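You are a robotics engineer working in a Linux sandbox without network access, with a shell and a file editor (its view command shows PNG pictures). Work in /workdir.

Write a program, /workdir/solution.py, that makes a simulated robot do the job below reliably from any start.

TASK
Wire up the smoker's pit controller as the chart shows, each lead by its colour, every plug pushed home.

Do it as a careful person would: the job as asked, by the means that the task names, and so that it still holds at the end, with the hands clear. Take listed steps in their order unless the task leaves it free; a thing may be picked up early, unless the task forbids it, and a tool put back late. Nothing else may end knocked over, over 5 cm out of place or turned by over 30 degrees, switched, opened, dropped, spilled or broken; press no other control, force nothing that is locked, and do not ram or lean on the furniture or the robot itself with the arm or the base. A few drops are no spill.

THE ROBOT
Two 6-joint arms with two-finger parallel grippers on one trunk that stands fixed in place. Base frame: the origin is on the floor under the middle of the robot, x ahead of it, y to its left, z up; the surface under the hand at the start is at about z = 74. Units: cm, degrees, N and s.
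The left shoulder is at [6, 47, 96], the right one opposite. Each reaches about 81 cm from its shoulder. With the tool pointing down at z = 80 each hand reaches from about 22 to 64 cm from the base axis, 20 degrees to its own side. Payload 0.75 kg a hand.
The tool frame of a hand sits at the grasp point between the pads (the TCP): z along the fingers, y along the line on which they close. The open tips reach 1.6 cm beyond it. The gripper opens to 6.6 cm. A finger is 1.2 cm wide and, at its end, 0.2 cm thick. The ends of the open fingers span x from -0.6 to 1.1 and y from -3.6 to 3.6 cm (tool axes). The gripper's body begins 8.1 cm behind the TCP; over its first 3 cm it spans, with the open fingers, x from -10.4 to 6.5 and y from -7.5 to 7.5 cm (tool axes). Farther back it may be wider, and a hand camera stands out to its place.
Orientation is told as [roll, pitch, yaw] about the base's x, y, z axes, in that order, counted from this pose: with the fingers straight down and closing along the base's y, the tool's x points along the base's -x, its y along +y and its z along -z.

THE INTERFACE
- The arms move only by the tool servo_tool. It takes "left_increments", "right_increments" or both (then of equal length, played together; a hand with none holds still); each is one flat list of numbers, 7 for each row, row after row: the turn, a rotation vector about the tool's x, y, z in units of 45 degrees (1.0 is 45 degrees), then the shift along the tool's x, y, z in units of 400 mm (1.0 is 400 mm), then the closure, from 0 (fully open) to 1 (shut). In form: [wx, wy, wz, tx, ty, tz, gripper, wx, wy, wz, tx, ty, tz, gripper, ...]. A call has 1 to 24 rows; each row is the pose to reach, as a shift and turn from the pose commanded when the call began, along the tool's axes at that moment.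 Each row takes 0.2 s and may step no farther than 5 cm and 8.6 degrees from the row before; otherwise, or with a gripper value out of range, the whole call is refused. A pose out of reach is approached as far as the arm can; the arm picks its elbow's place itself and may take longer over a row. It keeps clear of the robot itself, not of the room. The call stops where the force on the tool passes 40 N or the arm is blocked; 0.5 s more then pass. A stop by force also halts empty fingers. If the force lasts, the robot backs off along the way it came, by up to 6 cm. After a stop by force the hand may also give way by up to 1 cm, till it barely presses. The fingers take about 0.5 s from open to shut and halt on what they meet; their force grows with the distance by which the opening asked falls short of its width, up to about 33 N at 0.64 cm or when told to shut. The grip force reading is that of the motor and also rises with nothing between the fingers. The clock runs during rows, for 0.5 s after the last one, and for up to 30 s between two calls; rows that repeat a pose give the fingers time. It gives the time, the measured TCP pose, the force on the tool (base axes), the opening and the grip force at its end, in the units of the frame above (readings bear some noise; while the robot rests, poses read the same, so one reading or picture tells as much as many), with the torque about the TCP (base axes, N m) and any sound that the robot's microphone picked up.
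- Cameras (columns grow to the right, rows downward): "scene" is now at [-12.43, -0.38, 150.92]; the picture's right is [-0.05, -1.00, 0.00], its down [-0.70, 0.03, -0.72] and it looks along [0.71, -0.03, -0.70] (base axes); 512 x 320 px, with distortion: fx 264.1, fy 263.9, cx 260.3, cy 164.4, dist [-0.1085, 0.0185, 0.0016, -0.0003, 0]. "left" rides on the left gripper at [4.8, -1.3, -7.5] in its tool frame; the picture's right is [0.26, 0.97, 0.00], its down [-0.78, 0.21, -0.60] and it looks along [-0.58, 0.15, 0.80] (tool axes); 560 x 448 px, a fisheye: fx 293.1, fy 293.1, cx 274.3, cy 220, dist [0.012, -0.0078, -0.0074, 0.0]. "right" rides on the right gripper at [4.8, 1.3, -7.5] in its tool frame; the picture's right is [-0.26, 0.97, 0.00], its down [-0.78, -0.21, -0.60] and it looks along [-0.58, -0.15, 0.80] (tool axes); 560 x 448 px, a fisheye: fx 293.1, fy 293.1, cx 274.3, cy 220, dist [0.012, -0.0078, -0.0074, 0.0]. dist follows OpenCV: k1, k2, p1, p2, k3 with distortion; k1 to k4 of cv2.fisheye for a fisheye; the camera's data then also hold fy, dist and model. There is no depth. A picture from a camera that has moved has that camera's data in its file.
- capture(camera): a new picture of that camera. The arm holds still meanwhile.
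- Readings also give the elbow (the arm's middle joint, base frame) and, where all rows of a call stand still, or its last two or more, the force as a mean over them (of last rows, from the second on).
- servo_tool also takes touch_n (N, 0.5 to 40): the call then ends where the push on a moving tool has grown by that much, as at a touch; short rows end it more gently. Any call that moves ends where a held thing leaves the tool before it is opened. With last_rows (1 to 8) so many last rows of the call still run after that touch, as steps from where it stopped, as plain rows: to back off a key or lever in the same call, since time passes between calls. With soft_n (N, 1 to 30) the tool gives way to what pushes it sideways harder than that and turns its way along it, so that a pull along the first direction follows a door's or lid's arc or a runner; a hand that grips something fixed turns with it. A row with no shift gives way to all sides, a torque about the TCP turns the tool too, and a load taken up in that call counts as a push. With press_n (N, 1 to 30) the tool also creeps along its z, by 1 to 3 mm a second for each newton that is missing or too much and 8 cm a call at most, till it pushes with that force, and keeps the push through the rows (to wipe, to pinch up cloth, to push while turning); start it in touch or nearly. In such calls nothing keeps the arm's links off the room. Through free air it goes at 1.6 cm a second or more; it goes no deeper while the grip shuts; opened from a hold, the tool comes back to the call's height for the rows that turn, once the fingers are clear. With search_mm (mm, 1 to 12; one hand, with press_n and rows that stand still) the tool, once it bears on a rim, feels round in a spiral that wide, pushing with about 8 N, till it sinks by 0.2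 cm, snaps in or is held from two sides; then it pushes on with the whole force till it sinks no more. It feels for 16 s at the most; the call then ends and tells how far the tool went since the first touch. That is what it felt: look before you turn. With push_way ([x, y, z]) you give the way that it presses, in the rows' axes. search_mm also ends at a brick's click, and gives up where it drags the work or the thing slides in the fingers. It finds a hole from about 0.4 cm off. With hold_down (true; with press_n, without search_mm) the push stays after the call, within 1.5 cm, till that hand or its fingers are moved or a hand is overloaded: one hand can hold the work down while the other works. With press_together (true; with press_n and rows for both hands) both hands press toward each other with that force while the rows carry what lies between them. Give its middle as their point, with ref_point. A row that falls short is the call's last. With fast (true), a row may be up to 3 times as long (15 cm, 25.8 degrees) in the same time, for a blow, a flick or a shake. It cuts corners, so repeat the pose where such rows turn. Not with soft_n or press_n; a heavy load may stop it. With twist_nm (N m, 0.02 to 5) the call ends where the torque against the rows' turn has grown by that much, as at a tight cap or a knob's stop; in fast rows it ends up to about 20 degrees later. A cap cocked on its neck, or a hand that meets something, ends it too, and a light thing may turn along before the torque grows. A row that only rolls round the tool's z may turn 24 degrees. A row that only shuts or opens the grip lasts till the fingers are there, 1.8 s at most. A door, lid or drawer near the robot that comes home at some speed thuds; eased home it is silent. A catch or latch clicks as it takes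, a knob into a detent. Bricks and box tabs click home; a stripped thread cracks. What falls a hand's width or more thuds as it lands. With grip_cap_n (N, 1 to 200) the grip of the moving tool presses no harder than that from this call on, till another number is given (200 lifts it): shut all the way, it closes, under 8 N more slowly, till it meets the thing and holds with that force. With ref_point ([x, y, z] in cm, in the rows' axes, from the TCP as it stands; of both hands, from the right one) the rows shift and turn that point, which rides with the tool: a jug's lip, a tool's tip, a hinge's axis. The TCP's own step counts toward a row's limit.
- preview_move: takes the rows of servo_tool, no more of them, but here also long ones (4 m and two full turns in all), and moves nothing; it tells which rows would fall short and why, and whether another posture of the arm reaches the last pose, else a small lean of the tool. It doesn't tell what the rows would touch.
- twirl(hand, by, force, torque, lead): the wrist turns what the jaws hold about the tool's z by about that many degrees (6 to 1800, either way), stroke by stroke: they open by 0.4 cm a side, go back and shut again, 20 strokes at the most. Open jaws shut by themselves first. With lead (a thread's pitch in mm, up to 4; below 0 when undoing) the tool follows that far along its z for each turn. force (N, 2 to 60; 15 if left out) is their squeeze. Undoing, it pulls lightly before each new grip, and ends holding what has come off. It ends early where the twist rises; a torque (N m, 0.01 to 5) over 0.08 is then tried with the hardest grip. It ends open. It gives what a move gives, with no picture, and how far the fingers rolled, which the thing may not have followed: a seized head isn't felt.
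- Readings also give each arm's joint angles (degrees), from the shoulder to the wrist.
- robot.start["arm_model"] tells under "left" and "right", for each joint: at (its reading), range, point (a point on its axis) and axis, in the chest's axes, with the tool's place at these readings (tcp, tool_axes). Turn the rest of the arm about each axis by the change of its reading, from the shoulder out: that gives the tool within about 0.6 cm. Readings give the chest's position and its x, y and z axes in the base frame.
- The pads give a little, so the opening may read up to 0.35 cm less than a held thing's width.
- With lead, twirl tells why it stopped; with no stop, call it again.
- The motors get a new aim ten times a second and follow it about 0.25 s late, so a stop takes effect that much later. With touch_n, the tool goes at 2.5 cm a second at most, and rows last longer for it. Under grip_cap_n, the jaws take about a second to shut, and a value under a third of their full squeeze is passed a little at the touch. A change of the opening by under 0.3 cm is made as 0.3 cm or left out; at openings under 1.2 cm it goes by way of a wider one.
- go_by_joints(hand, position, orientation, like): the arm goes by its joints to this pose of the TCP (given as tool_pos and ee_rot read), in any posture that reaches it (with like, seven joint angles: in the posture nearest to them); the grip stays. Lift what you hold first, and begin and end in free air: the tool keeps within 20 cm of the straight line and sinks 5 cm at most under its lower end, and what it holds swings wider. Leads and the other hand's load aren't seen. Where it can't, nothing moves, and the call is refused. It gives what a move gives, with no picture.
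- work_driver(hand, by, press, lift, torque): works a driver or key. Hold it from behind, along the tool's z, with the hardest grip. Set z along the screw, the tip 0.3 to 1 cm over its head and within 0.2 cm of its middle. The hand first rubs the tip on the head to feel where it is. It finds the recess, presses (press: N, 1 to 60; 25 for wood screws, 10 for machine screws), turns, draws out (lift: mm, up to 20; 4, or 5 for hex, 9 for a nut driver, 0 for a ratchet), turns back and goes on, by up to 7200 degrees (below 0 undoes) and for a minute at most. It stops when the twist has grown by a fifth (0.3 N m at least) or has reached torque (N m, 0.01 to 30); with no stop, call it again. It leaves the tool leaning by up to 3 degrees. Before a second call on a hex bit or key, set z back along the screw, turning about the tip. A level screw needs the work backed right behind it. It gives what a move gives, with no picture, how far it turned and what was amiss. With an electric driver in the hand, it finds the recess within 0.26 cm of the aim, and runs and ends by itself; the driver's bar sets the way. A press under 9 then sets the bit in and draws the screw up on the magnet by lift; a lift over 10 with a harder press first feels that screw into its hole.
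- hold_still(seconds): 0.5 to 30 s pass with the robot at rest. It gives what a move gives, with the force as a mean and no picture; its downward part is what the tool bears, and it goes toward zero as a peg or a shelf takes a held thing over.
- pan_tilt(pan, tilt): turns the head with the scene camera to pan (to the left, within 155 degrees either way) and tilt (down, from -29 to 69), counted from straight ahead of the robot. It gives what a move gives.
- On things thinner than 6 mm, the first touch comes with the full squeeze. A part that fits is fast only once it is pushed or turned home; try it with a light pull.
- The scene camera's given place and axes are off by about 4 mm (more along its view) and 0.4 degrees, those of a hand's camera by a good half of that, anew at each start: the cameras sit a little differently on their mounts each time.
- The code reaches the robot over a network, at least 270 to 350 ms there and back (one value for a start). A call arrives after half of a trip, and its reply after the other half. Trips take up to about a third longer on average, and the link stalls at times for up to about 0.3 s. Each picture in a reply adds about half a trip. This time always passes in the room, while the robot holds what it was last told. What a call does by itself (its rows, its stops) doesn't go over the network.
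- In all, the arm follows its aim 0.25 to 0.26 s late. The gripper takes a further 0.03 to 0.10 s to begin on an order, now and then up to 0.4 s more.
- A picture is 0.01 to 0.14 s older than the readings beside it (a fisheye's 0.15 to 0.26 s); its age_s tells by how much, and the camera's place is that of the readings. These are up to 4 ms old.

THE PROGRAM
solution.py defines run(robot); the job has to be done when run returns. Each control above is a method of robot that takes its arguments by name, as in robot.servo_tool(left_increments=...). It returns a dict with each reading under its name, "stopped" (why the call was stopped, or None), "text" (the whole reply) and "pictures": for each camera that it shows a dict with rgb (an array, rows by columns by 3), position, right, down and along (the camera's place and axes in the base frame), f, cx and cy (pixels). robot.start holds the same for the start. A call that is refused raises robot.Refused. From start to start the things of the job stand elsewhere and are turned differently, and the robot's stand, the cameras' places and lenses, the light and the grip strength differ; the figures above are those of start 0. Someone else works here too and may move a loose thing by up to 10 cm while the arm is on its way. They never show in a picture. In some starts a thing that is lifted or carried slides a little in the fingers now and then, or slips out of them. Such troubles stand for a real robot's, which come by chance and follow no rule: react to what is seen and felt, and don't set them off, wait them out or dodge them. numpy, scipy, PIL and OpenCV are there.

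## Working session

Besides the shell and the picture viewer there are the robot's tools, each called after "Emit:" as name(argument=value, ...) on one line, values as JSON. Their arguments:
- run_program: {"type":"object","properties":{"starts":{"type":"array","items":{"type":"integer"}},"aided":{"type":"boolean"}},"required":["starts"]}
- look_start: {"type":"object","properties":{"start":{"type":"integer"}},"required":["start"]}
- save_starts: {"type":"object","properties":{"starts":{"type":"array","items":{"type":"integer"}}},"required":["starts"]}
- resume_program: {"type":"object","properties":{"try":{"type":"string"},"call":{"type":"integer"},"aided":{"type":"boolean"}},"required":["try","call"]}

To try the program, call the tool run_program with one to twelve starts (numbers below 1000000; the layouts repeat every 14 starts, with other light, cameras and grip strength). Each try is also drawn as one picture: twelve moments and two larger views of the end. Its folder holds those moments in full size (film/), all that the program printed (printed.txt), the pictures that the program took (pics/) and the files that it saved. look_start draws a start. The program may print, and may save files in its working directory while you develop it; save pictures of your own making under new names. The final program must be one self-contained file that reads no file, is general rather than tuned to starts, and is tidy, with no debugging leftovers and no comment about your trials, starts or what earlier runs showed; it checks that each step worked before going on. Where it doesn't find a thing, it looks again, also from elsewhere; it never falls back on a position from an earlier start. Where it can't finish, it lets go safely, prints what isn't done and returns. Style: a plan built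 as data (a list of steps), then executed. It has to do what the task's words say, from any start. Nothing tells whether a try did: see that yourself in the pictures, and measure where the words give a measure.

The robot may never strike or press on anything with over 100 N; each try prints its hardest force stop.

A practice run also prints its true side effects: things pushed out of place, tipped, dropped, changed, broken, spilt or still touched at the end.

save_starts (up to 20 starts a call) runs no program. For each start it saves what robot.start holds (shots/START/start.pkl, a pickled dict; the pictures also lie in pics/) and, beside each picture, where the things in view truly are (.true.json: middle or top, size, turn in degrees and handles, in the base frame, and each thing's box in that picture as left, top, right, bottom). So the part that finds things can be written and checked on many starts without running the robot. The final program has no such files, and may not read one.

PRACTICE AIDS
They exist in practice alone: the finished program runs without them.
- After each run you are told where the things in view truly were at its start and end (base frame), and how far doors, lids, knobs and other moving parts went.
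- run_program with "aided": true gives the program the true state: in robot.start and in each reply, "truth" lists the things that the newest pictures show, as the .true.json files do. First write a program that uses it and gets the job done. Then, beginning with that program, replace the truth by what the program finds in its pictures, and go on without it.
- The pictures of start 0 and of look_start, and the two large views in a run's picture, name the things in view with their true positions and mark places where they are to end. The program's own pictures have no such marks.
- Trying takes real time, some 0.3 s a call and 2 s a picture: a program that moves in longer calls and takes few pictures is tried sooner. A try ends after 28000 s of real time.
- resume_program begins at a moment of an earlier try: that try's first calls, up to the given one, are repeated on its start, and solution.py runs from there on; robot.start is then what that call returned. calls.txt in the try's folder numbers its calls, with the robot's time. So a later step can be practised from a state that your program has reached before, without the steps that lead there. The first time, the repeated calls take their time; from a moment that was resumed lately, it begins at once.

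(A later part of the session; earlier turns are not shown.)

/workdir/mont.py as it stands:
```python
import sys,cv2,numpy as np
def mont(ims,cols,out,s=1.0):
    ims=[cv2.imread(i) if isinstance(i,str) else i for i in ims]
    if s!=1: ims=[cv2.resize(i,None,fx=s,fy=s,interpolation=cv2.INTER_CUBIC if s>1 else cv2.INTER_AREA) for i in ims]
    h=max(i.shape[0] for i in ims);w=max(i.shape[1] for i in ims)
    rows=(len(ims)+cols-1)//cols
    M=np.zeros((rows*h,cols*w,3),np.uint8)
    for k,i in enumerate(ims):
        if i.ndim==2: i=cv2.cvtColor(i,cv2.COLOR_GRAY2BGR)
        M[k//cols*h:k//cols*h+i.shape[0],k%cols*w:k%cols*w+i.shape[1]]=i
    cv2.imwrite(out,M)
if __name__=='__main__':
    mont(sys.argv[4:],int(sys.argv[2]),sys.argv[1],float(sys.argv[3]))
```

```bash
cd /workdir; cat src/60_job.py
```

```text
# ---------------------------------------------------------------- the job

STATIONS = (36, 20, 7, -7, -20, -36)
MAP_XS, MAP_YS = np.arange(-31, -0.6, 0.25), np.arange(-62, 62, 0.25)
AIMS = [(0, 0), (0, -0.12), (0, 0.12), (0.15, 0), (-0.15, 0)]
PUSHES = (8, 14, 19, 24, 29, 36)
# Where along a plug and how high over the table it is gripped after a grip has failed.
OTHER_GRIPS = [(0.0, 0.4), (0.4, 0.7), (-0.6, 0.7), (-1.4, 0.35)]
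LEAD_REACH = 37


class Job:
    def __init__(self, robot):
        self.robot = robot
        self.hands = {name: Hand(robot, name) for name in ("left", "right")}
        self.parked, self.ready = set(), []
        self.board = None
        self.seated = set()
        self.last_seen = {colour: [] for colour in CHART}
        self.leads = {colour: np.zeros((len(MAP_XS), len(MAP_YS)), bool) for colour in CHART}

    # getting about

    def travel(self, hand, *goals):
        """Takes a hand to the poses given by way of free air, with the other arm out of the way."""
        for other in self.hands.values():
            if other is not hand:
                self.park(other)
        self.parked.discard(hand)
        hand.move(self.aloft(hand.tool), self.aloft(goals[0]), *goals)

    @staticmethod
    def aloft(tool):
        lowest = carry(tool, GRIPPER)
        over_cases = lowest[lowest[:, 0] + min(0, -8 - tool[0, 3]) > -1.5, 2]
        return pose([min(0, -8 - tool[0, 3]), 0, max(0, 5 - tool[2, 3], *(11 - over_cases))]) @ tool

    def park(self, hand):
        if hand not in self.parked:
            hand.move(self.aloft(hand.tool), hand.from_base([30, 46 * hand.side, 96]), speed=4)
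            self.parked.add(hand)

    # finding things

    def find_the_board(self):
        for hand in self.hands.values():
            hand.move(hand.from_base([30, 46 * hand.side, 96]), speed=4)
            self.parked.add(hand)
        for pan, tilt in ((0, 50), (0, 42), (10, 56), (-10, 46)):
            self.robot.pan_tilt(pan=pan, tilt=tilt)
            self.board = find_board(View(self.robot.capture(camera="scene")["pictures"]["scene"]))
            if self.board is not None:
                return
        raise Trouble("the board was not found")

    def calibrate(self, name):
        """Learns how the camera sits on the hand, and how far the arm's readings are off."""
        if self.board is None:
            raise Trouble(f"the {name} hand has no board to go by")
        hand = self.hands[name]
        hand.begin(self.board)
        for x, y, pitch in ((32, 36, 25), (34, 22, 25), (36, 44, 20)):
            self.travel(hand, hand.from_base([x, y * hand.side, 90], pitch=pitch))
            if hand.find_mount():
                break
        for x, y, z in ((33, 12, 98), (35, 20, 94), (36, 6, 93), (32, 26, 97)):
            hand.begin(self.board)
            self.travel(hand, hand.from_base([x, y * hand.side, z]))
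            view = hand.look(search=True)
            if view.located and all(self.look_at_board(hand, *spot) for spot in ((10, 10, 30), (16, -15, 20), (26, 0, 25))):
                for station in (36, 14):
                    view = self.survey(station * hand.side)
                    for colour in CHART:
                        self.last_seen[colour] += [plug for score, plug in find_plugs(view, colour) if score > CLEAR_SCORE]
                self.ready.append(hand)
                return
        raise Trouble(f"the {name} hand does not make out the board")

    def look_at_board(self, hand, y, yaw, pitch):
        hand.move(pose([-13, y * hand.side, 6], tool_axes(pitch=-pitch, yaw=yaw * hand.side)))
        return hand.look().located or hand.look(search=True).located

    def survey(self, y, x=32):
        """Looks down on the table from one station and notes where the leads lie."""
        hand = self.hands["left" if y > 0 else "right"]
        hand.closure = 0
        self.travel(hand, hand.from_base([x, y, 98]))
        view = hand.look()
        for colour, cells in self.leads.items():
            lead, shown = top_view(view, view.colours[colour], MAP_XS, MAP_YS, TABLE + 0.25)
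            shown &= np.abs(MAP_YS - view.camera[1, 3]) < 30
            cells[shown] = lead[shown] > 0.4
        return view

    def locate(self, colour, socket, mistaken):
        """The loose plug that suits this socket: the left plug for the left socket, so that the lead is not twisted."""
        free = [name for name in CHART[colour] if name not in self.seated]
        likely = np.mean([plug[1, 3] for plug in self.last_seen[colour]] or [SOCKET_Y[socket]]) + self.board[1]
        found = []
        for y in sorted(STATIONS, key=lambda y: abs(y - likely)):
            found = distinct(found + [(score, plug) for score, plug in find_plugs(self.survey(y), colour)
                                      if score > CLEAR_SCORE or all(distance(plug, other) > 2 for other in mistaken)])
            if sum(score > CLEAR_SCORE for score, _ in found) >= len(free):
                break
        if not found:
            raise Trouble(f"no loose {colour} plug is to be seen")
        plugs = sorted((plug for _, plug in found[:len(free)]), key=lambda plug: plug[1, 3])
        plug = plugs.pop(-1 if SOCKET_Y[socket] == max(SOCKET_Y[name] for name in free) else 0)
        self.last_seen[colour] = plugs or [plug]
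        return plug

    # handling a plug

    def hover(self, hand, colour, plug, grip):
        """Brings the shut fingers over a plug. Gives the plug as seen from there, or None if there is none."""
        hand.closure = 1
        self.travel(hand, raised(plug @ grip, HOVER))
        view = hand.look()
        seen = min((other for _, other in find_plugs(view, colour)), key=lambda other: distance(other, plug), default=None)
        if seen is None or distance(seen, plug) > 6:
            return None
        return self.measure_lying(view, colour, seen, (10, 6, 4, 2))

    @staticmethod
    def measure_lying(view, colour, plug, reaches):
        fitted, fit = fit_plug(view, colour, plug, [0.4, 0.4, 0.05, 1, 1, 6], reaches)
        return lying(*fitted[:2, 3], heading(fitted)) if fit.share > 0.3 else plug

    def pick(self, hand, colour, plug, grip):
        """Lifts the plug that the hand hovers over. The fingers open only just above it, so as to part other cords."""
        hand.move(raised(plug @ grip, 3.2), raised(plug @ grip, 2.4), speed=1)
        plug = self.measure_lying(hand.look(), colour, plug, (7, 4, 2))
        hand.creep(raised(plug @ grip, 1.7), raised(plug @ grip, 1.15))
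        hand.set_fingers(BODY_WIDTH[colour] + 1.1)
        hand.creep(raised(plug @ grip, 0.55), plug @ grip)
        held = inverse(hand.tool) @ plug
        hand.set_fingers(0)
        if hand.stopped or hand.opening < 0.4:
            raise Trouble(f"the fingers missed the {colour} plug")
        hand.held = inverse(grip) @ motion(difference(inverse(grip), held) * [1, 0, 1, 0, 1, 0])

    @staticmethod
    def lift(hand, plug):
        hand.move(plug @ pose([-1.5, 0, 4]) @ inverse(plug) @ hand.tool, speed=1.5)

    @staticmethod
    def check_grip(hand, colour):
        if not -0.25 < hand.opening - BODY_WIDTH[colour] < 0.05:
            raise Trouble(f"the fingers do not hold the {colour} plug alone")

    def watch_plug(self, hand, colour):
        """Looks how the plug sits in the fingers, in which it may have slid. Gives its pose in the tool's frame."""
        view = hand.look()
        self.check_grip(hand, colour)
        near_finger = finger_mask(view, hand.mount, hand.opening, (-hand.side,), 1)
        expected = hand.tool @ hand.held
        firm, fit = fit_plug(view, colour, expected, [0.2, 0.05, 0.12, 0.5, 2, 0.7], (9, 6, 4, 2), near_finger)
        loose, other = fit_plug(view, colour, expected, [0.6, 0.05, 0.4, 0.5, 10, 0.7], (20, 14, 9, 6, 4, 2), near_finger)
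        if len(other.matched) > 1.2 * len(fit.matched) + 3:
            hand.held = inverse(hand.tool) @ loose
            return hand.held
        return inverse(hand.tool) @ firm

    def lay_down(self, hand, spot, grip):
        """Lays the plug on the table, coming along its heading so that the cord trails behind it."""
        self.travel(hand, spot @ pose([-5, 0, 3]) @ grip)
        hand.move(raised(spot, 1.2) @ grip, speed=1.5)
        hand.creep(raised(spot, 0.2) @ grip)
        self.let_go(hand)

    @staticmethod
    def let_go(hand):
        hand.set_fingers(max(hand.opening + 1.2, 2.4))
        hand.held = None
        hand.move(hand.tool @ pose([0, 0, -5]), speed=1.5)

    def free_spot(self, hand, colour, plug, grip, ways):
        """A place to lay the plug, clear of the other leads, from where it can be taken into its socket."""
        far = np.hypot(MAP_XS[:, None] - plug[0, 3], MAP_YS - plug[1, 3]) > 9
        others = np.any([cells & (far | (name != colour)) for name, cells in self.leads.items()], 0)
        room = cv2.distanceTransform((~others).astype(np.uint8), cv2.DIST_L2, 3) * 0.25
        ends = [SOCKET_Y[name] for name in CHART[colour] if name in self.seated]
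        best = (-np.inf, None)
        for x in np.arange(-23, -7, 1.5):
            for y in np.arange(-40, 40.1, 1.5):
                for yaw in (-30, 0, 30):
                    spot = lying(x, y, yaw)
                    cells = (carry(spot, np.outer([-2, -1, 0, 1, 2, 3], [1, 0, 0]))[:, :2] - [MAP_XS[0], MAP_YS[0]]) / 0.25
                    worth = min(room[tuple(cells.astype(int).T)].min(), 3) - 0.03 * distance(spot, plug)
                    if worth + 2.8 < best[0] or distance(spot, plug) < 4 or any(np.hypot(x, y - end) > LEAD_REACH for end in ends):
                        continue
                    if min(ease_of_picking(hand, spot @ grip), hand.ease(spot @ pose([-5, 0, 3]) @ grip)) > 0:
                        way = best_way(ways, spot)
                        if way and worth + 2 * way[0] > best[0]:
                            best = (worth + 2 * way[0], spot)
        return best[1]

    def way_to_shift(self, colour, plug, ways, *style):
        """The hand and grip with which a plug is best taken up, and the spot where it is then laid down."""
        options = [(ease_of_picking(hand, plug @ grip_pose(pitch, turn, *style)), hand, pitch, turn)
                   for hand in self.ready for pitch in range(2, 43, 4) for turn in (0, 180)]
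        options.sort(key=lambda option: 0.01 * abs(option[2] - 26) + option[3] / 180 - min(option[0], 0.7))
        for ease, hand, pitch, turn in options:
            if ease > 0:
                grip = grip_pose(pitch, turn, *style)
                spot = self.free_spot(hand, colour, plug, grip, ways)
                if spot is not None:
                    return hand, grip, spot
        raise Trouble(f"the {colour} plug is out of reach")

    def fetch(self, colour, socket, ways):
        """Takes up the plug for a socket. One that lies awkwardly is first laid elsewhere. Gives the hand and its grip."""
        plug, mistaken, failures = None, [], 0
        for _ in range(10):
            plug = self.locate(colour, socket, mistaken) if plug is None else plug
            way = None if failures else best_way(ways, plug)
            if way:
                hand, grip, spot = way[1], grip_pose(way[2]), None
            else:
                hand, grip, spot = self.way_to_shift(colour, plug, ways, *OTHER_GRIPS[failures % len(OTHER_GRIPS)])
            expected, plug = plug, self.hover(hand, colour, plug, grip)
            if plug is None:
                mistaken.append(expected)
                continue
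            if ease_of_picking(hand, plug @ grip) < -0.2 or abs(wrapped(heading(plug) - heading(expected))) > 45:
                continue
            try:
                self.pick(hand, colour, plug, grip)
                if way:
                    self.check_grip(hand, colour)
                self.lift(hand, plug)
                if way:
                    return hand, grip
                self.lay_down(hand, spot, grip)
                plug, failures = spot, 0
            except Trouble as trouble:
                print(f"{trouble}; trying again")
                self.let_go(hand)
                plug, failures = None, failures + 1
        raise Trouble(f"the {colour} plug could not be picked up")

    # plugging in

    def draw_free(self, hand, colour, socket, grip):
        """Draws a lead out to the side if it lies across a plugged one that is too far off to stay hooked with it."""
        if any(name in self.seated for name in CHART[colour]):
            return
        for other, ends in CHART.items():
            apart = sum(SOCKET_Y[name] for name in CHART[colour]) - sum(SOCKET_Y[name] for name in ends)
            near = cv2.dilate(self.leads[other].astype(np.uint8), np.ones((11, 11), np.uint8))
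            if self.seated.issuperset(ends) and apart * hand.side > 70 and (near & self.leads[colour]).sum() > 3:
                self.travel(hand, pose([-16, 30 * hand.side, 14]) @ grip)
                hand.move(pose([-16, 52 * hand.side, 14]) @ grip, speed=1.2)

    def push_home(self, hand, colour, held):
        """Pushes the plug harder and harder, wiggling it a little, until it snaps in. Then takes the load off."""
        middle, last = held[:3, 3], 0
        for push in PUSHES:
            if "snap" in hand.sounds or (last > 10 and carry(hand.tool @ held, tip_of(colour))[0] < 0.4):
                break
            ramp = np.linspace(last, push, 4)[1:]
            sway = [(5 * np.sin(turn), 5 * np.cos(turn)) for turn in np.radians(np.arange(0, 360, 45))]
            hand.lean(middle, [(force, 0, 0) for force in ramp] + [(push, *side) for side in sway] + [(push, 0, 0)] * 2)
            last = push
        hand.lean(middle, [(0.5 * last, 0, 0)] * (not hand.stopped) + [(-2, 0, 0)] * 3)
        return "snap" in hand.sounds

    def insert(self, hand, colour, socket):
        def tool(gap, aim=(0, 0)):
            return before_socket(colour, socket, gap, aim) @ inverse(held)

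        held = hand.held
        self.travel(hand, raised(tool(4.5), 1), tool(3.2))
        for aim in AIMS:
            hand.creep(tool(2.5, aim))
            held = self.watch_plug(hand, colour)
            if ease_of_plugging(hand, colour, socket, inverse(held)) < -0.5:
                raise Trouble(f"the {colour} plug has turned in the fingers")
            hand.creep(tool(1.8, aim), tool(1.25, aim))
            held = self.watch_plug(hand, colour)
            hand.sounds.discard("snap")
            hand.creep(*(tool(gap, aim) for gap in (0.85, 0.5, 0.2, -0.35)))
            if self.push_home(hand, colour, held):
                return
            hand.move(pose([-1.5, 0, 0]) @ hand.tool, tool(3.2), speed=0.6)
        raise Trouble(f"the {colour} plug does not go into {socket}")

    @staticmethod
    def gap_at(view, colour, socket):
        """How far a plug of this colour stands out of the socket, or None if none is seen there."""
        home = in_socket(colour, socket)
        plug, fit = fit_plug(view, colour, home, [0.4, 0.03, 0.03, 10, 1, 1], (9, 6, 4, 2))
        return home[0, 3] - plug[0, 3] if fit.share > 0.4 and fit.expected > 15 else None

    def plug_in(self, colour, socket):
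        ways = ways_into(self.ready, colour, socket)
        for _ in range(4 if ways else 0):
            hand, grip = self.fetch(colour, socket, ways)
            origin = hand.tool @ hand.held
            try:
                self.draw_free(hand, colour, socket, grip)
                self.insert(hand, colour, socket)
                self.let_go(hand)
                self.seated.add(socket)
                self.gap_at(hand.look(), colour, socket)
                return
            except Trouble as trouble:
                print(f"{trouble}; trying again")
                spot = self.free_spot(hand, colour, origin, grip, ways) if hand.opening > 0.4 else None
                if spot is None:
                    self.let_go(hand)
                else:
                    self.lay_down(hand, spot, grip)
        raise Trouble(f"the {colour} lead could not be plugged into {socket}")

    def rest(self):
        for hand in self.hands.values():
            self.park(hand)


PLAN = [
    (Job.find_the_board,),
    (Job.calibrate, "left"),
    (Job.calibrate, "right"),
    *[(Job.plug_in, colour, socket) for colour in ("blue", "red", "yellow", "green", "black") for socket in CHART[colour]],
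    (Job.rest,),
]


def run(robot):
    job = Job(robot)
    for step, *details in PLAN:
        try:
            step(job, *details)
        except Trouble as trouble:
            print("Not done:", trouble)
```

```bash
cd /workdir; cat dev_hooks.py dev_job.py; cat exp5.py; cat pv.py; cat dev.py; ls runs | tail -30
```

```text
# ---- development hooks
import pickle, time as _time
np.set_printoptions(suppress=True, precision=2, linewidth=200)
DEV=dict(log=[],calls=[],truth={},n=0)
_f=open('dbg.txt','w')
def dbg(*a):
    print(*a,file=_f,flush=True)
class Spy:
    def __init__(s,r): s._r=r; s.calls=0; s.t=0
    def __getattr__(s,k):
        v=getattr(s._r,k)
        if k in('start','Refused'): return v
        def f(**kw):
            o=v(**kw); s.calls+=1; DEV['n']=s.calls
            if 'time' in o: s.t=o['time']; DEV['calls'].append((s.calls,k,kw,{a:b for a,b in o.items() if a not in('pictures','truth','arm_model')}))
            if 'truth' in o: DEV['truth']=o['truth']
            if k=='capture': DEV['pic']=o['pictures'][kw['camera']]
            extra=[l for l in o['text'].split('\n') if not l.startswith(('time:','left_','right_','chest','head pan','taken','left joints','right joints','stops so far'))]
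            if extra: dbg('   #%d'%s.calls,extra)
            return o
        return f
def tool_str(T):
    from scipy.spatial.transform import Rotation as Rot
    return '%s %s'%(T[:3,3].round(2),Rot.from_matrix(T[:3,:3]@np.diag([-1.,1,-1])).as_euler('xyz',degrees=True).round(1))
def plug_str(T):
    from scipy.spatial.transform import Rotation as Rot
    return '%s %s'%(T[:3,3].round(2),Rot.from_matrix(T[:3,:3]).as_euler('xyz',degrees=True).round(1))
def true_plugs(colour):
    T=DEV['truth']; T=T['things'] if isinstance(T,dict) else T
    return [t for t in T if t['name']==colour+' plug']
def snap(hand,tag,**kw):
    DEV['log'].append(dict(n=DEV['n'],tag=tag,pic=DEV['pic'],truth=DEV['truth'],hand=hand.name,mount=hand.mount,tool=hand.tool,opening=hand.opening,state=hand.state,doubt=hand.doubt,joints=hand.joints,**kw))
_look=Hand.look
def look(self,*a,**k):
    t0=self.tool; v=_look(self,*a,**k); f=v.board_fit
    dbg('  #%d look %s n=%d/%d plates=%d surprise=%.1f %s jump %s'%(DEV['n'],self.name,len(f.matched),f.expected,np.sum(f.matched[:,9]<2),f.surprise,'' if v.located else 'LOST',difference(t0,self.tool)))
    snap(self,'look'); return v
Hand.look=look
def dump(): pickle.dump(DEV['log'],open('log.pkl','wb')); pickle.dump(DEV['calls'],open('calls.pkl','wb'))

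def true_near(hand,colour,P,r=4):
    if not DEV['truth']: return None
    B=hand.board_of(hand.state);p=carry(B,P[:3,3]);T=true_plugs(colour)
    if not T: return None
    t=min(T,key=lambda t:np.linalg.norm(t['centre']-p))
    return 'true %s %.0f tilt %s mine %s'%(t['centre'],wrapped(t['yaw']+90),t['tilt']-90,p.round(1).tolist())
def show(a):
    if isinstance(a,Hand): return a.name
    if isinstance(a,np.ndarray) and a.shape==(4,4): return plug_str(a)
    if isinstance(a,(list,tuple)): return '['+' '.join(show(x) for x in a[:4])+']' if len(a)<5 else '[..]'
    if isinstance(a,View): return 'view'
    if isinstance(a,float): return '%.2f'%a
    return str(a)
def trace(cls,name,args=True):
    f=getattr(cls,name); static=isinstance(cls.__dict__[name],staticmethod)
    def g(*a,**k):
        t0=_time.process_time()
        if args: dbg('#%d t=%.0f %s(%s)'%(DEV['n'],DEV['spy'].t,name,', '.join(show(x) for x in (a if static else a[1:]))))
        try: r=f(*a,**k)
        except Trouble as e: dbg('   !! %s: %s'%(name,e)); raise
        if r is not None and not isinstance(r,View): dbg('   -> %s %s'%(name,show(r)))
        return r
    setattr(cls,name,staticmethod(g) if static else g)
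for n in 'calibrate survey locate hover pick lay_down insert plug_in gap_at push_home way_to_shift let_go inspect press_in'.split():
    if hasattr(Job,n): trace(Job,n)
for n in 'free_spot watch_plug'.split(): trace(Job,n,False)
_fp=fit_plug
def fit_plug(view,colour,expected,spread,reaches,hidden=None):
    P,f=_fp(view,colour,expected,spread,reaches,hidden)
    dbg('     fit',colour,f.values,'%d/%d'%(len(f.matched),f.expected),plug_str(P),true_near(DEV['hand'],colour,P))
    DEV['log'][-1].setdefault('fits',[]).append((colour,P,expected))
    return P,f
_read=Hand.read
def read(self,reply):
    DEV['hand']=self;_read(self,reply);self.torque=np.array(reply[self.name+'_torque'])
Hand.read=read
_lean=Hand.lean
def lean(self,point,forces):
    _lean(self,point,forces);c,held,s=DEV['ins']
    dbg('     #%d lean'%DEV['n'],forces[-1][0],'F',self.force,'T',self.torque,'tip',carry(self.tool@held,tip_of(c))-[0,SOCKET_Y[s],0],self.sounds or '','STOP' if self.stopped else '')
Hand.lean=lean
def creep(self,*goals):
    for goal in goals:
        self.move(goal,speed=0.6);dbg('     #%d creep err'%DEV['n'],carry(self.tool,FINGER_HEEL)-carry(goal,FINGER_HEEL),'F',self.force,'T',self.torque,'trim',self.trim[:3])
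Hand.creep=creep
_ph=Job.push_home
def push_home(self,hand,colour,held,*a):
    DEV['ins']=(colour,held,DEV['socket']);return _ph(self,hand,colour,held,*a)
Job.push_home=push_home
_ins=Job.insert
def insert(self,hand,colour,socket,*a):
    DEV['socket']=socket;return _ins(self,hand,colour,socket,*a)
Job.insert=insert
_sf=Hand.set_fingers
def set_fingers(self,o):
    _sf(self,o);dbg('     #%d fingers %.1f -> %.2f'%(DEV['n'],o,self.opening),'F',self.force,'q',self.joints.round())
Hand.set_fingers=set_fingers
PLAN=[(getattr(Job,s[0].__name__),*s[1:]) for s in PLAN]
_run=run
def run(robot):
    robot=DEV['spy']=Spy(robot)
    try: _run(robot)
    finally:
        dump();dbg('END t=%.0f calls=%d cpu=%.0f'%(robot.t,robot.calls,_time.process_time()))

# experiment: repeated insertions with different pushes
import random
def strategy(k):
    def push_home(self,hand,colour,held):
        DEV['ins']=(colour,held,DEV['socket']);dbg('STRAT',k,colour,DEV['socket'])
        middle,last=held[:3,3],0
        for push in PUSHES:
            if "snap" in hand.sounds or (last>10 and carry(hand.tool@held,tip_of(colour))[0]<0.4): break
            ramp=[(f,0,0) for f in np.linspace(last,push,4)[1:]]
            if k==0: rows=ramp+[(push,0,0)]*2
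            if k==1: rows=ramp+[(push,5*np.sin(t),5*np.cos(t)) for t in np.radians(np.arange(0,360,45))]+[(push,0,0)]*2
            if k==2: rows=ramp+[(push,5*np.sin(t),9+14*np.cos(t+np.pi)) for t in np.radians(np.arange(45,360,45))]+[(push,0,-5),(push,0,0),(push,0,0)]
            hand.lean(middle,rows);last=push
        ok="snap" in hand.sounds
        hand.lean(middle,[(0.5*last,0,0)]*(not hand.stopped)+[(-2,0,0)]*3)
        dbg('RESULT',k,colour,'snap' in hand.sounds,ok,last)
        return "snap" in hand.sounds
    return push_home
def cycles(job,colour,socket):
    ways=ways_into(job.ready,colour,socket)
    hand,grip=job.fetch(colour,socket,ways)
    ks=[0,1,2];random.Random(str(hand.reading)).shuffle(ks)
    try:
      for i,k in enumerate(ks):
        Job.push_home=strategy(k)
        job.insert(hand,colour,socket)
        if i<2: hand.move(pose([-3.5,0,0])@hand.tool,speed=0.6)
    finally: job.let_go(hand)
    job.seated.add(socket);job.gap_at(hand.look(),colour,socket)
PLAN=PLAN[:3]+[(cycles,'blue','controller DAMPER'),(cycles,'red','controller POWER'),(cycles,'yellow','controller PIT')]
"""pv.py RUN cols scale n1 n2 ... | a-b : montage of logged looks (turned upright) -> v/m.png"""
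from dev import *
l=L(sys.argv[1]);ims=[]
for a in sys.argv[4:]:
    if '-' in a: lo,hi=map(int,a.split('-'));es=[e for e in l if lo<=e['n']<=hi]
    else: es=[min(l,key=lambda e:abs(e['n']-int(a)))]
    for e in es:
        im=bgr(e['pic']['rgb'])[::-1,::-1].copy()
        cv2.putText(im,str(e['n']),(5,25),0,.9,(255,0,255),2);ims.append(im[int(__import__('os').environ.get('TOP',0)):])
mont(ims,int(sys.argv[2]),'v/m.png',float(sys.argv[3]))
import pickle,sys,glob,numpy as np
exec(''.join(open(f).read() for f in sorted(glob.glob('/workdir/src/[1-5]*.py'))))
np.set_printoptions(suppress=True,precision=2,linewidth=200)
from mont import mont
def L(run): return pickle.load(open(f'/workdir/runs/{run}/log.pkl','rb'))
def vw(e):
    v=View(e['pic']); v.hidden=finger_mask(v,e['mount'],e['opening'],(1,-1),2); v.camera=e['tool']@e['mount']; return v
def things(e):
    T=e['truth']; return T['things'] if isinstance(T,dict) else T
def bgr(a): return np.clip(a,0,255).astype(np.uint8)[...,::-1].copy()
004_start0
005_start1
005_start2
005_start6
005_start7
005_start8
006_start3
007_start0
008_start0
009_start14
009_start15
009_start16
009_start17
009_start18
009_start19
009_start20
009_start21
009_start22
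009_start23
009_start24
009_start25
010_start0
011_start2
011_start7
012_start1
012_start2
012_start3
012_start4
012_start5
012_start6
```

```bash
cd /workdir; for s in 6 4; do echo == $s; grep -n -E "STRAT|RESULT|creep err|lean|fit " runs/012_start$s/dbg.txt | awk '/STRAT/{c++} c<4' | tail -n 52 | cut -c1-175; done
```

```text
== 6
50:     #57 creep err [-0.02 -0.04 -0.02] F [-9.  -7.1  3.1] T [-0.11  0.07 -0.2 ] trim [0.14 0.14 0.52]
51:     #58 creep err [-0.06 -0.12 -0.  ] F [-10.3  -9.    4.3] T [-0.14  0.1  -0.2 ] trim [0.18 0.21 0.52]
52:     #59 creep err [0.1  0.09 0.11] F [-9.5 -9.7  3.1] T [ 0.06 -0.07  0.09] trim [0.12 0.15 0.45]
53:     #60 creep err [-0.35  0.3  -0.18] F [-16.6 -12.4   4.7] T [ 0.07 -0.09  0.13] trim [ 0.33 -0.02  0.57]
54:STRAT 0 blue controller DAMPER
55:     #61 lean 8 F [-16.6  -6.1   4. ] T [-0.24  0.24 -0.08] tip [-0.01  0.33 -0.22]  
56:     #62 lean 14 F [-26.4  -8.5   6.1] T [ 0.    0.35 -0.02] tip [ 0.01  0.35 -0.24]  
57:     #63 lean -2 F [-12.5 -11.5   5.2] T [0.2  0.01 0.05] tip [ 0.    0.4  -0.31]  
58:RESULT 0 blue False False 14
59:     #65 creep err [ 0.12 -0.1   0.26] F [-9.2 -8.4  1.7] T [-0.16 -0.02 -0.06] trim [0.11 0.18 0.59]
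61:     fit blue [-0.08 -0.05  0.   -0.29  1.3  -0.41] 59/64 [-5.07 -8.58  0.11] [-0.2 -0.6  0.7] true [49.1, -13.5, 78.6] 2 tilt 2 mine [49.6, -13.5, 78.6]
62:     fit blue [-0.14 -0.04  0.05 -0.32  1.8  -0.5 ] 61/64 [-5.12 -8.57  0.15] [-0.2 -0.1  0.6] true [49.1, -13.5, 78.6] 2 tilt 2 mine [49.5, -13.5, 78.6]
64:     #67 creep err [0.03 0.15 0.18] F [-9.3 -9.8  2.3] T [ 0.17 -0.1   0.18] trim [0.1  0.1  0.49]
65:     #68 creep err [0.09 0.02 0.03] F [ -8.6 -10.3   1.7] T [ 0.17 -0.1   0.18] trim [0.05 0.09 0.47]
67:     fit blue [-0.07 -0.05 -0.03 -0.02  1.75 -0.58] 59/64 [-3.8  -8.45 -0.16] [ 0.6  0.6 -0.2] true [50.4, -13.3, 78.4] 1 tilt 1 mine [50.8, -13.4, 78.3]
68:     fit blue [-0.11 -0.04  0.01 -0.05  2.28 -0.6 ] 58/63 [-3.85 -8.44 -0.13] [ 0.6  1.2 -0.2] true [50.4, -13.3, 78.4] 1 tilt 1 mine [50.8, -13.4, 78.3]
70:     #70 creep err [ 0.05 -0.   -0.14] F [ -9.5 -10.6   3.4] T [0.25 0.01 0.1 ] trim [0.01 0.09 0.55]
71:     #71 creep err [-0.   -0.11 -0.01] F [-9.5 -9.4  2.9] T [-0.17  0.02 -0.09] trim [0.   0.16 0.56]
72:     #72 creep err [-0.07  0.07  0.1 ] F [-10.1 -10.7   3.1] T [-0.01 -0.03  0.08] trim [0.05 0.11 0.49]
73:     #73 creep err [-0.35  0.28 -0.09] F [-14.  -11.    3.7] T [ 0.06 -0.03  0.13] trim [ 0.26 -0.04  0.55]
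74:STRAT 0 blue controller DAMPER
75:     #74 lean 8 F [-18.9  -7.9   5.6] T [-0.28  0.07 -0.03] tip [ 0.01  0.33 -0.25]  
76:     #75 lean 14 F [-23.   -5.9   5.3] T [-0.07  0.42 -0.17] tip [ 0.01  0.34 -0.28]  
77:     #76 lean -2 F [-6.3 -5.7  3.6] T [0.13 0.06 0.  ] tip [-0.01  0.36 -0.33]  
78:RESULT 0 blue False False 14
79:     #78 creep err [0.19 0.06 0.31] F [ -8.9 -10.6   2.4] T [ 0.06 -0.06  0.11] trim [0.1  0.13 0.49]
81:     fit blue [-0.08 -0.06 -0.   -0.07  0.8  -0.72] 62/66 [-4.99 -8.4   0.4 ] [ 0.6 -1.2 -0.2] true [49.2, -13.3, 78.9] 1 tilt 2 mine [49.6, -13.4, 78.8]
82:     fit blue [-0.13 -0.04  0.04 -0.1   1.31 -0.63] 59/64 [-5.04 -8.39  0.44] [ 0.6 -0.7 -0.1] true [49.2, -13.3, 78.9] 1 tilt 2 mine [49.6, -13.3, 78.9]
84:     #80 creep err [0.08 0.13 0.04] F [ -8.8 -10.1   2. ] T [ 0.18 -0.11  0.19] trim [0.06 0.06 0.47]
85:     #81 creep err [-0.05 -0.03 -0.01] F [ -9.1 -10.    3.1] T [ 0.14 -0.09  0.16] trim [0.09 0.07 0.48]
87:     fit blue [-0.07 -0.05 -0.03 -0.09  0.83 -0.19] 63/65 [-3.95 -8.5   0.03] [0.  0.1 0.8] true [50.2, -13.4, 78.5] 1 tilt 1 mine [50.7, -13.5, 78.5]
88:     fit blue [-0.12 -0.04  0.01 -0.05  1.52 -0.15] 61/64 [-4.   -8.48  0.06] [0.  0.8 0.8] true [50.2, -13.4, 78.5] 1 tilt 1 mine [50.6, -13.4, 78.5]
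90:     #83 creep err [ 0.12 -0.08  0.01] F [ -9.5 -10.7   2.2] T [ 0.2  -0.03  0.18] trim [0.02 0.12 0.47]
91:     #84 creep err [-0.05 -0.05 -0.08] F [-9.5 -9.2  3.6] T [-0.13 -0.01  0.  ] trim [0.04 0.15 0.53]
92:     #85 creep err [-0.08  0.05  0.01] F [-10.8 -10.4   3. ] T [ 0.07 -0.06  0.08] trim [0.09 0.13 0.52]
93:     #86 creep err [-0.36  0.16 -0.09] F [-15.2 -11.5   3.9] T [ 0.11 -0.06  0.13] trim [0.3  0.04 0.58]
94:STRAT 0 blue controller DAMPER
95:     #87 lean 8 F [-14.8  -4.2   4.9] T [-0.28  0.36 -0.21] tip [-0.01  0.18 -0.01]  
96:     #88 lean 14 F [-25.6 -10.5   4.9] T [0.12 0.3  0.15] tip [ 0.    0.2  -0.01]  
97:     #89 lean -2 F [-12.1 -11.    4. ] T [ 0.21 -0.05  0.08] tip [-0.03  0.28 -0.27]  
98:RESULT 0 blue False False 14
99:     #91 creep err [ 0.17 -0.01  0.35] F [-8.5 -9.7  2.6] T [-0.11 -0.06  0.01] trim [0.08 0.1  0.47]
101:     fit blue [-0.08 -0.05 -0.02 -0.08 -0.01 -0.31] 63/65 [-5.   -8.33  0.32] [ 0.4 -1.1 -0.3] true [49.2, -13.2, 78.8] 1 tilt 1 mine [49.6, -13.3, 78.8]
102:     fit blue [-0.1  -0.04 -0.   -0.08  0.27 -0.22] 61/65 [-5.02 -8.33  0.34] [ 0.4 -0.9 -0.2] true [49.2, -13.2, 78.8] 1 tilt 1 mine [49.6, -13.3, 78.8]
104:     #93 creep err [0.08 0.02 0.08] F [ -9.9 -10.    2.6] T [ 0.16 -0.12  0.15] trim [0.04 0.09 0.43]
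105:     #94 creep err [-0.03 -0.07 -0.07] F [-10.5 -11.    2.1] T [ 0.16 -0.09  0.14] trim [0.06 0.13 0.48]
107:     fit blue [-0.07 -0.05 -0.02 -0.08  0.98 -0.31] 58/65 [-3.9  -8.41 -0.15] [0.2 1.1 0. ] true [50.3, -13.3, 78.4] 1 tilt 0 mine [50.7, -13.4, 78.3]
108:     fit blue [-0.1  -0.05  0.   -0.1   1.36 -0.33] 57/65 [-3.93 -8.41 -0.13] [ 0.2  1.5 -0. ] true [50.3, -13.3, 78.4] 1 tilt 0 mine [50.7, -13.4, 78.3]
110:     #96 creep err [ 0.09 -0.11 -0.07] F [-10.5  -9.4   3.2] T [ 0.02  0.03 -0.08] trim [-0.    0.2   0.52]
111:     #97 creep err [-0.05 -0.01 -0.03] F [-9.8 -9.4  3.2] T [ 0.05 -0.07  0.08] trim [0.03 0.2  0.54]
112:     #98 creep err [-0.    0.04 -0.01] F [-10.7 -10.6   2.2] T [ 0.12 -0.07  0.15] trim [0.03 0.17 0.54]
113:     #99 creep err [-0.36  0.11 -0.15] F [-15.5 -11.5   4.8] T [ 0.15 -0.03  0.13] trim [0.24 0.1  0.63]
== 4
71:     #76 creep err [ 0.08 -0.02 -0.07] F [-11.3 -10.4   2.7] T [-0.15  0.04 -0.06] trim [0.13 0.07 0.64]
72:     #77 creep err [0.07 0.1  0.03] F [-11.7 -12.3   2.8] T [ 0.15 -0.13  0.09] trim [0.08 0.01 0.62]
73:     #78 creep err [-0.3   0.15 -0.02] F [-16.  -15.6   3.9] T [ 0.12 -0.06  0.07] trim [ 0.26 -0.08  0.63]
74:STRAT 1 blue controller DAMPER
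75:     #79 lean 8 F [-16.7  -7.5   2.1] T [0.1  0.07 0.2 ] tip [ 0.05  0.18 -0.3 ]  
76:     #80 lean 14 F [-19.5  -6.7   1.8] T [0.12 0.13 0.13] tip [ 0.06  0.21 -0.36]  
77:     #81 lean -2 F [-3.6 -0.2  4.9] T [-0.26  0.12 -0.25] tip [ 0.06  0.27 -0.36]  
78:RESULT 1 blue False False 14
79:     #83 creep err [0.05 0.1  0.26] F [ -9.9 -12.    2.2] T [ 0.15 -0.07  0.15] trim [0.11 0.05 0.64]
81:     fit blue [-0.01 -0.05  0.06 -0.11  0.15 -1.1 ] 57/62 [-5.18 -8.39  0.19] [ 0.2 -0.2  0.6] true [49.0, -8.3, 78.7] 2 tilt 1 mine [48.6, -8.6, 78.3]
82:     fit blue [-0.06 -0.03  0.1  -0.11  0.58 -0.97] 60/60 [-5.24 -8.38  0.23] [0.2 0.2 0.7] true [49.0, -8.3, 78.7] 2 tilt 1 mine [48.5, -8.6, 78.3]
84:     #85 creep err [-0.05  0.09  0.11] F [ -9.8 -12.3   2.2] T [ 0.17 -0.12  0.14] trim [0.15 0.   0.58]
85:     #86 creep err [-0.04  0.04 -0.01] F [-10.2 -12.5   2.8] T [ 0.2  -0.07  0.06] trim [ 0.17 -0.02  0.58]
87:     fit blue [-0.02 -0.05  0.05 -0.06  0.14 -1.47] 57/61 [-4.   -8.44 -0.13] [ 0.3 -0.1 -0.9] true [50.2, -8.3, 78.4] 1 tilt 1 mine [49.7, -8.7, 78.0]
88:     fit blue [-0.07 -0.04  0.09 -0.06  0.52 -1.46] 57/61 [-4.05 -8.44 -0.09] [ 0.3  0.3 -0.9] true [50.2, -8.3, 78.4] 1 tilt 1 mine [49.7, -8.7, 78.0]
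90:     #88 creep err [-0.03 -0.11 -0.01] F [-10.4 -10.7   3.6] T [-0.04 -0.02 -0.04] trim [0.2  0.04 0.59]
91:     #89 creep err [-0.06  0.08  0.01] F [-10.3 -12.    3.8] T [ 0.14 -0.14  0.14] trim [ 0.23 -0.    0.59]
92:     #90 creep err [0.03 0.11 0.01] F [-11.3 -12.2   2.7] T [ 0.14 -0.14  0.11] trim [ 0.2  -0.07  0.58]
93:     #91 creep err [-0.32  0.14 -0.13] F [-16.5 -14.7   3.8] T [ 0.09 -0.08  0.17] trim [ 0.38 -0.16  0.66]
94:STRAT 1 blue controller DAMPER
95:     #92 lean 8 F [-19.9  -9.3   4.7] T [-0.22  0.11 -0.08] tip [ 0.03  0.17 -0.36]  
96:     #93 lean 14 F [-27.2 -12.3   4.7] T [0.   0.04 0.06] tip [ 0.03  0.17 -0.38]  
97:     #94 lean -2 F [-14.6 -11.8   4.3] T [-0.1  -0.03 -0.04] tip [ 0.01  0.25 -0.39]  
98:RESULT 1 blue False False 14
99:     #96 creep err [-0.08 -0.06  0.07] F [-8.4 -9.   2.7] T [-0.17  0.08 -0.13] trim [0.26 0.02 0.7 ]
101:     fit blue [ 0.01 -0.05  0.04 -0.03 -0.63 -0.78] 61/61 [-5.25 -8.54  0.2 ] [ 0.3 -1.   0.3] true [48.9, -8.4, 78.7] 1 tilt 1 mine [48.5, -8.8, 78.3]
102:     fit blue [ 0.   -0.05  0.05 -0.01 -0.69 -0.75] 61/61 [-5.26 -8.54  0.21] [ 0.3 -1.1  0.3] true [48.9, -8.4, 78.7] 1 tilt 1 mine [48.5, -8.8, 78.3]
104:     #98 creep err [0.15 0.12 0.1 ] F [-10.4 -11.3   2.6] T [ 0.15 -0.14  0.12] trim [ 0.17 -0.05  0.65]
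105:     #99 creep err [ 0.14 -0.02  0.08] F [-10.9 -11.4   2.8] T [ 0.05 -0.07  0.11] trim [ 0.09 -0.03  0.6 ]
107:     fit blue [-0.01 -0.06  0.05 -0.01 -0.12 -1.13] 63/64 [-3.8  -8.55  0.25] [ 0.1  0.4 -0.2] true [50.4, -8.4, 78.7] 1 tilt 0 mine [49.9, -8.8, 78.3]
108:     fit blue [-0.06 -0.05  0.08 -0.01  0.23 -1.17] 62/63 [-3.85 -8.55  0.29] [ 0.1  0.8 -0.2] true [50.4, -8.4, 78.7] 1 tilt 0 mine [49.9, -8.8, 78.4]
110:     #101 creep err [0.09 0.04 0.01] F [-3.4 -2.7  3. ] T [-0.23  0.06 -0.06] trim [ 0.04 -0.05  0.59]
111:     #102 creep err [-0.1  -0.15 -0.01] F [ -9.7 -10.4   3. ] T [-0.17  0.02 -0.06] trim [0.1  0.04 0.6 ]
112:     #103 creep err [-0.04  0.1  -0.01] F [-10.2 -12.1   2.5] T [ 0.18 -0.12  0.1 ] trim [ 0.13 -0.02  0.61]
113:     #104 creep err [-0.3   0.14  0.  ] F [-13.3 -12.4   3.7] T [ 0.16 -0.11  0.12] trim [ 0.31 -0.1   0.61]
114:STRAT 1 blue controller DAMPER
115:     #105 lean 8 F [-13.6  -8.3   0.2] T [ 0.08 -0.04  0.13] tip [ 0.37 -0.12 -0.09]  
116:     #106 lean 14 F [-14.1  -1.7   0. ] T [-0.04  0.14  0.06] tip [ 0.76 -0.12 -0.05]  
118:     #107 lean 19 F [-16.3  -3.   -0.8] T [-0.03  0.4   0.01] tip [ 1.28 -0.15 -0.06] {'snap'} 
119:     #108 lean -2 F [-12.9 -12.2   4.9] T [ 0.07 -0.17  0.06] tip [ 1.29 -0.09 -0.06] {'snap'} 
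120:RESULT 1 blue True True 19
123:     #111 creep err [-0.05  0.2   0.15] F [-10.6 -10.9   3. ] T [ 0.18 -0.09  0.14] trim [ 0.29 -0.01  0.53]
125:     fit blue [-0.02 -0.04  0.08 -0.   -0.07 -0.47] 59/61 [-5.29 -8.32  0.23] [ 0.3 -0.2 -0.5] true [48.9, -8.2, 78.7] 0 tilt 2 mine [48.4, -8.5, 78.3]
126:     fit blue [-0.08 -0.03  0.12 -0.01  0.22 -0.52] 58/62 [-5.35 -8.31  0.28] [ 0.3  0.1 -0.5] true [48.9, -8.2, 78.7] 0 tilt 2 mine [48.4, -8.5, 78.4]
128:     #113 creep err [ 0.12 -0.08 -0.05] F [-10.  -10.6   2.9] T [-0.06 -0.03 -0.03] trim [0.23 0.03 0.56]
129:     #114 creep err [0.01 0.12 0.  ] F [-10.8 -11.6   1.6] T [ 0.18 -0.12  0.15] trim [ 0.22 -0.03  0.55]
131:     fit blue [-0.02 -0.05  0.06 -0.02  0.32 -0.63] 55/61 [-3.93 -8.38 -0.02] [ 0.1  0.5 -0. ] true [50.2, -8.3, 78.4] 1 tilt 1 mine [49.8, -8.6, 78.1]
132:     fit blue [-0.08 -0.03  0.11 -0.03  0.67 -0.68] 55/61 [-3.99 -8.37  0.03] [ 0.1  0.9 -0.1] true [50.2, -8.3, 78.4] 1 tilt 1 mine [49.7, -8.6, 78.1]
134:     #116 creep err [ 0.08 -0.01 -0.  ] F [-10.4 -11.5   2.5] T [ 0.09  0.01 -0.01] trim [ 0.17 -0.03  0.56]
135:     #117 creep err [ 0.02  0.05 -0.03] F [-10.4 -12.2   2.1] T [ 0.18 -0.09  0.11] trim [ 0.16 -0.06  0.57]
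136:     #118 creep err [-0.02  0.09  0.07] F [-10.1 -11.5   2.7] T [ 0.17 -0.12  0.11] trim [ 0.17 -0.11  0.53]
137:     #119 creep err [-0.17 -0.02 -0.04] F [-11.4 -12.    2.9] T [ 0.15 -0.16  0.08] trim [ 0.26 -0.09  0.55]
```

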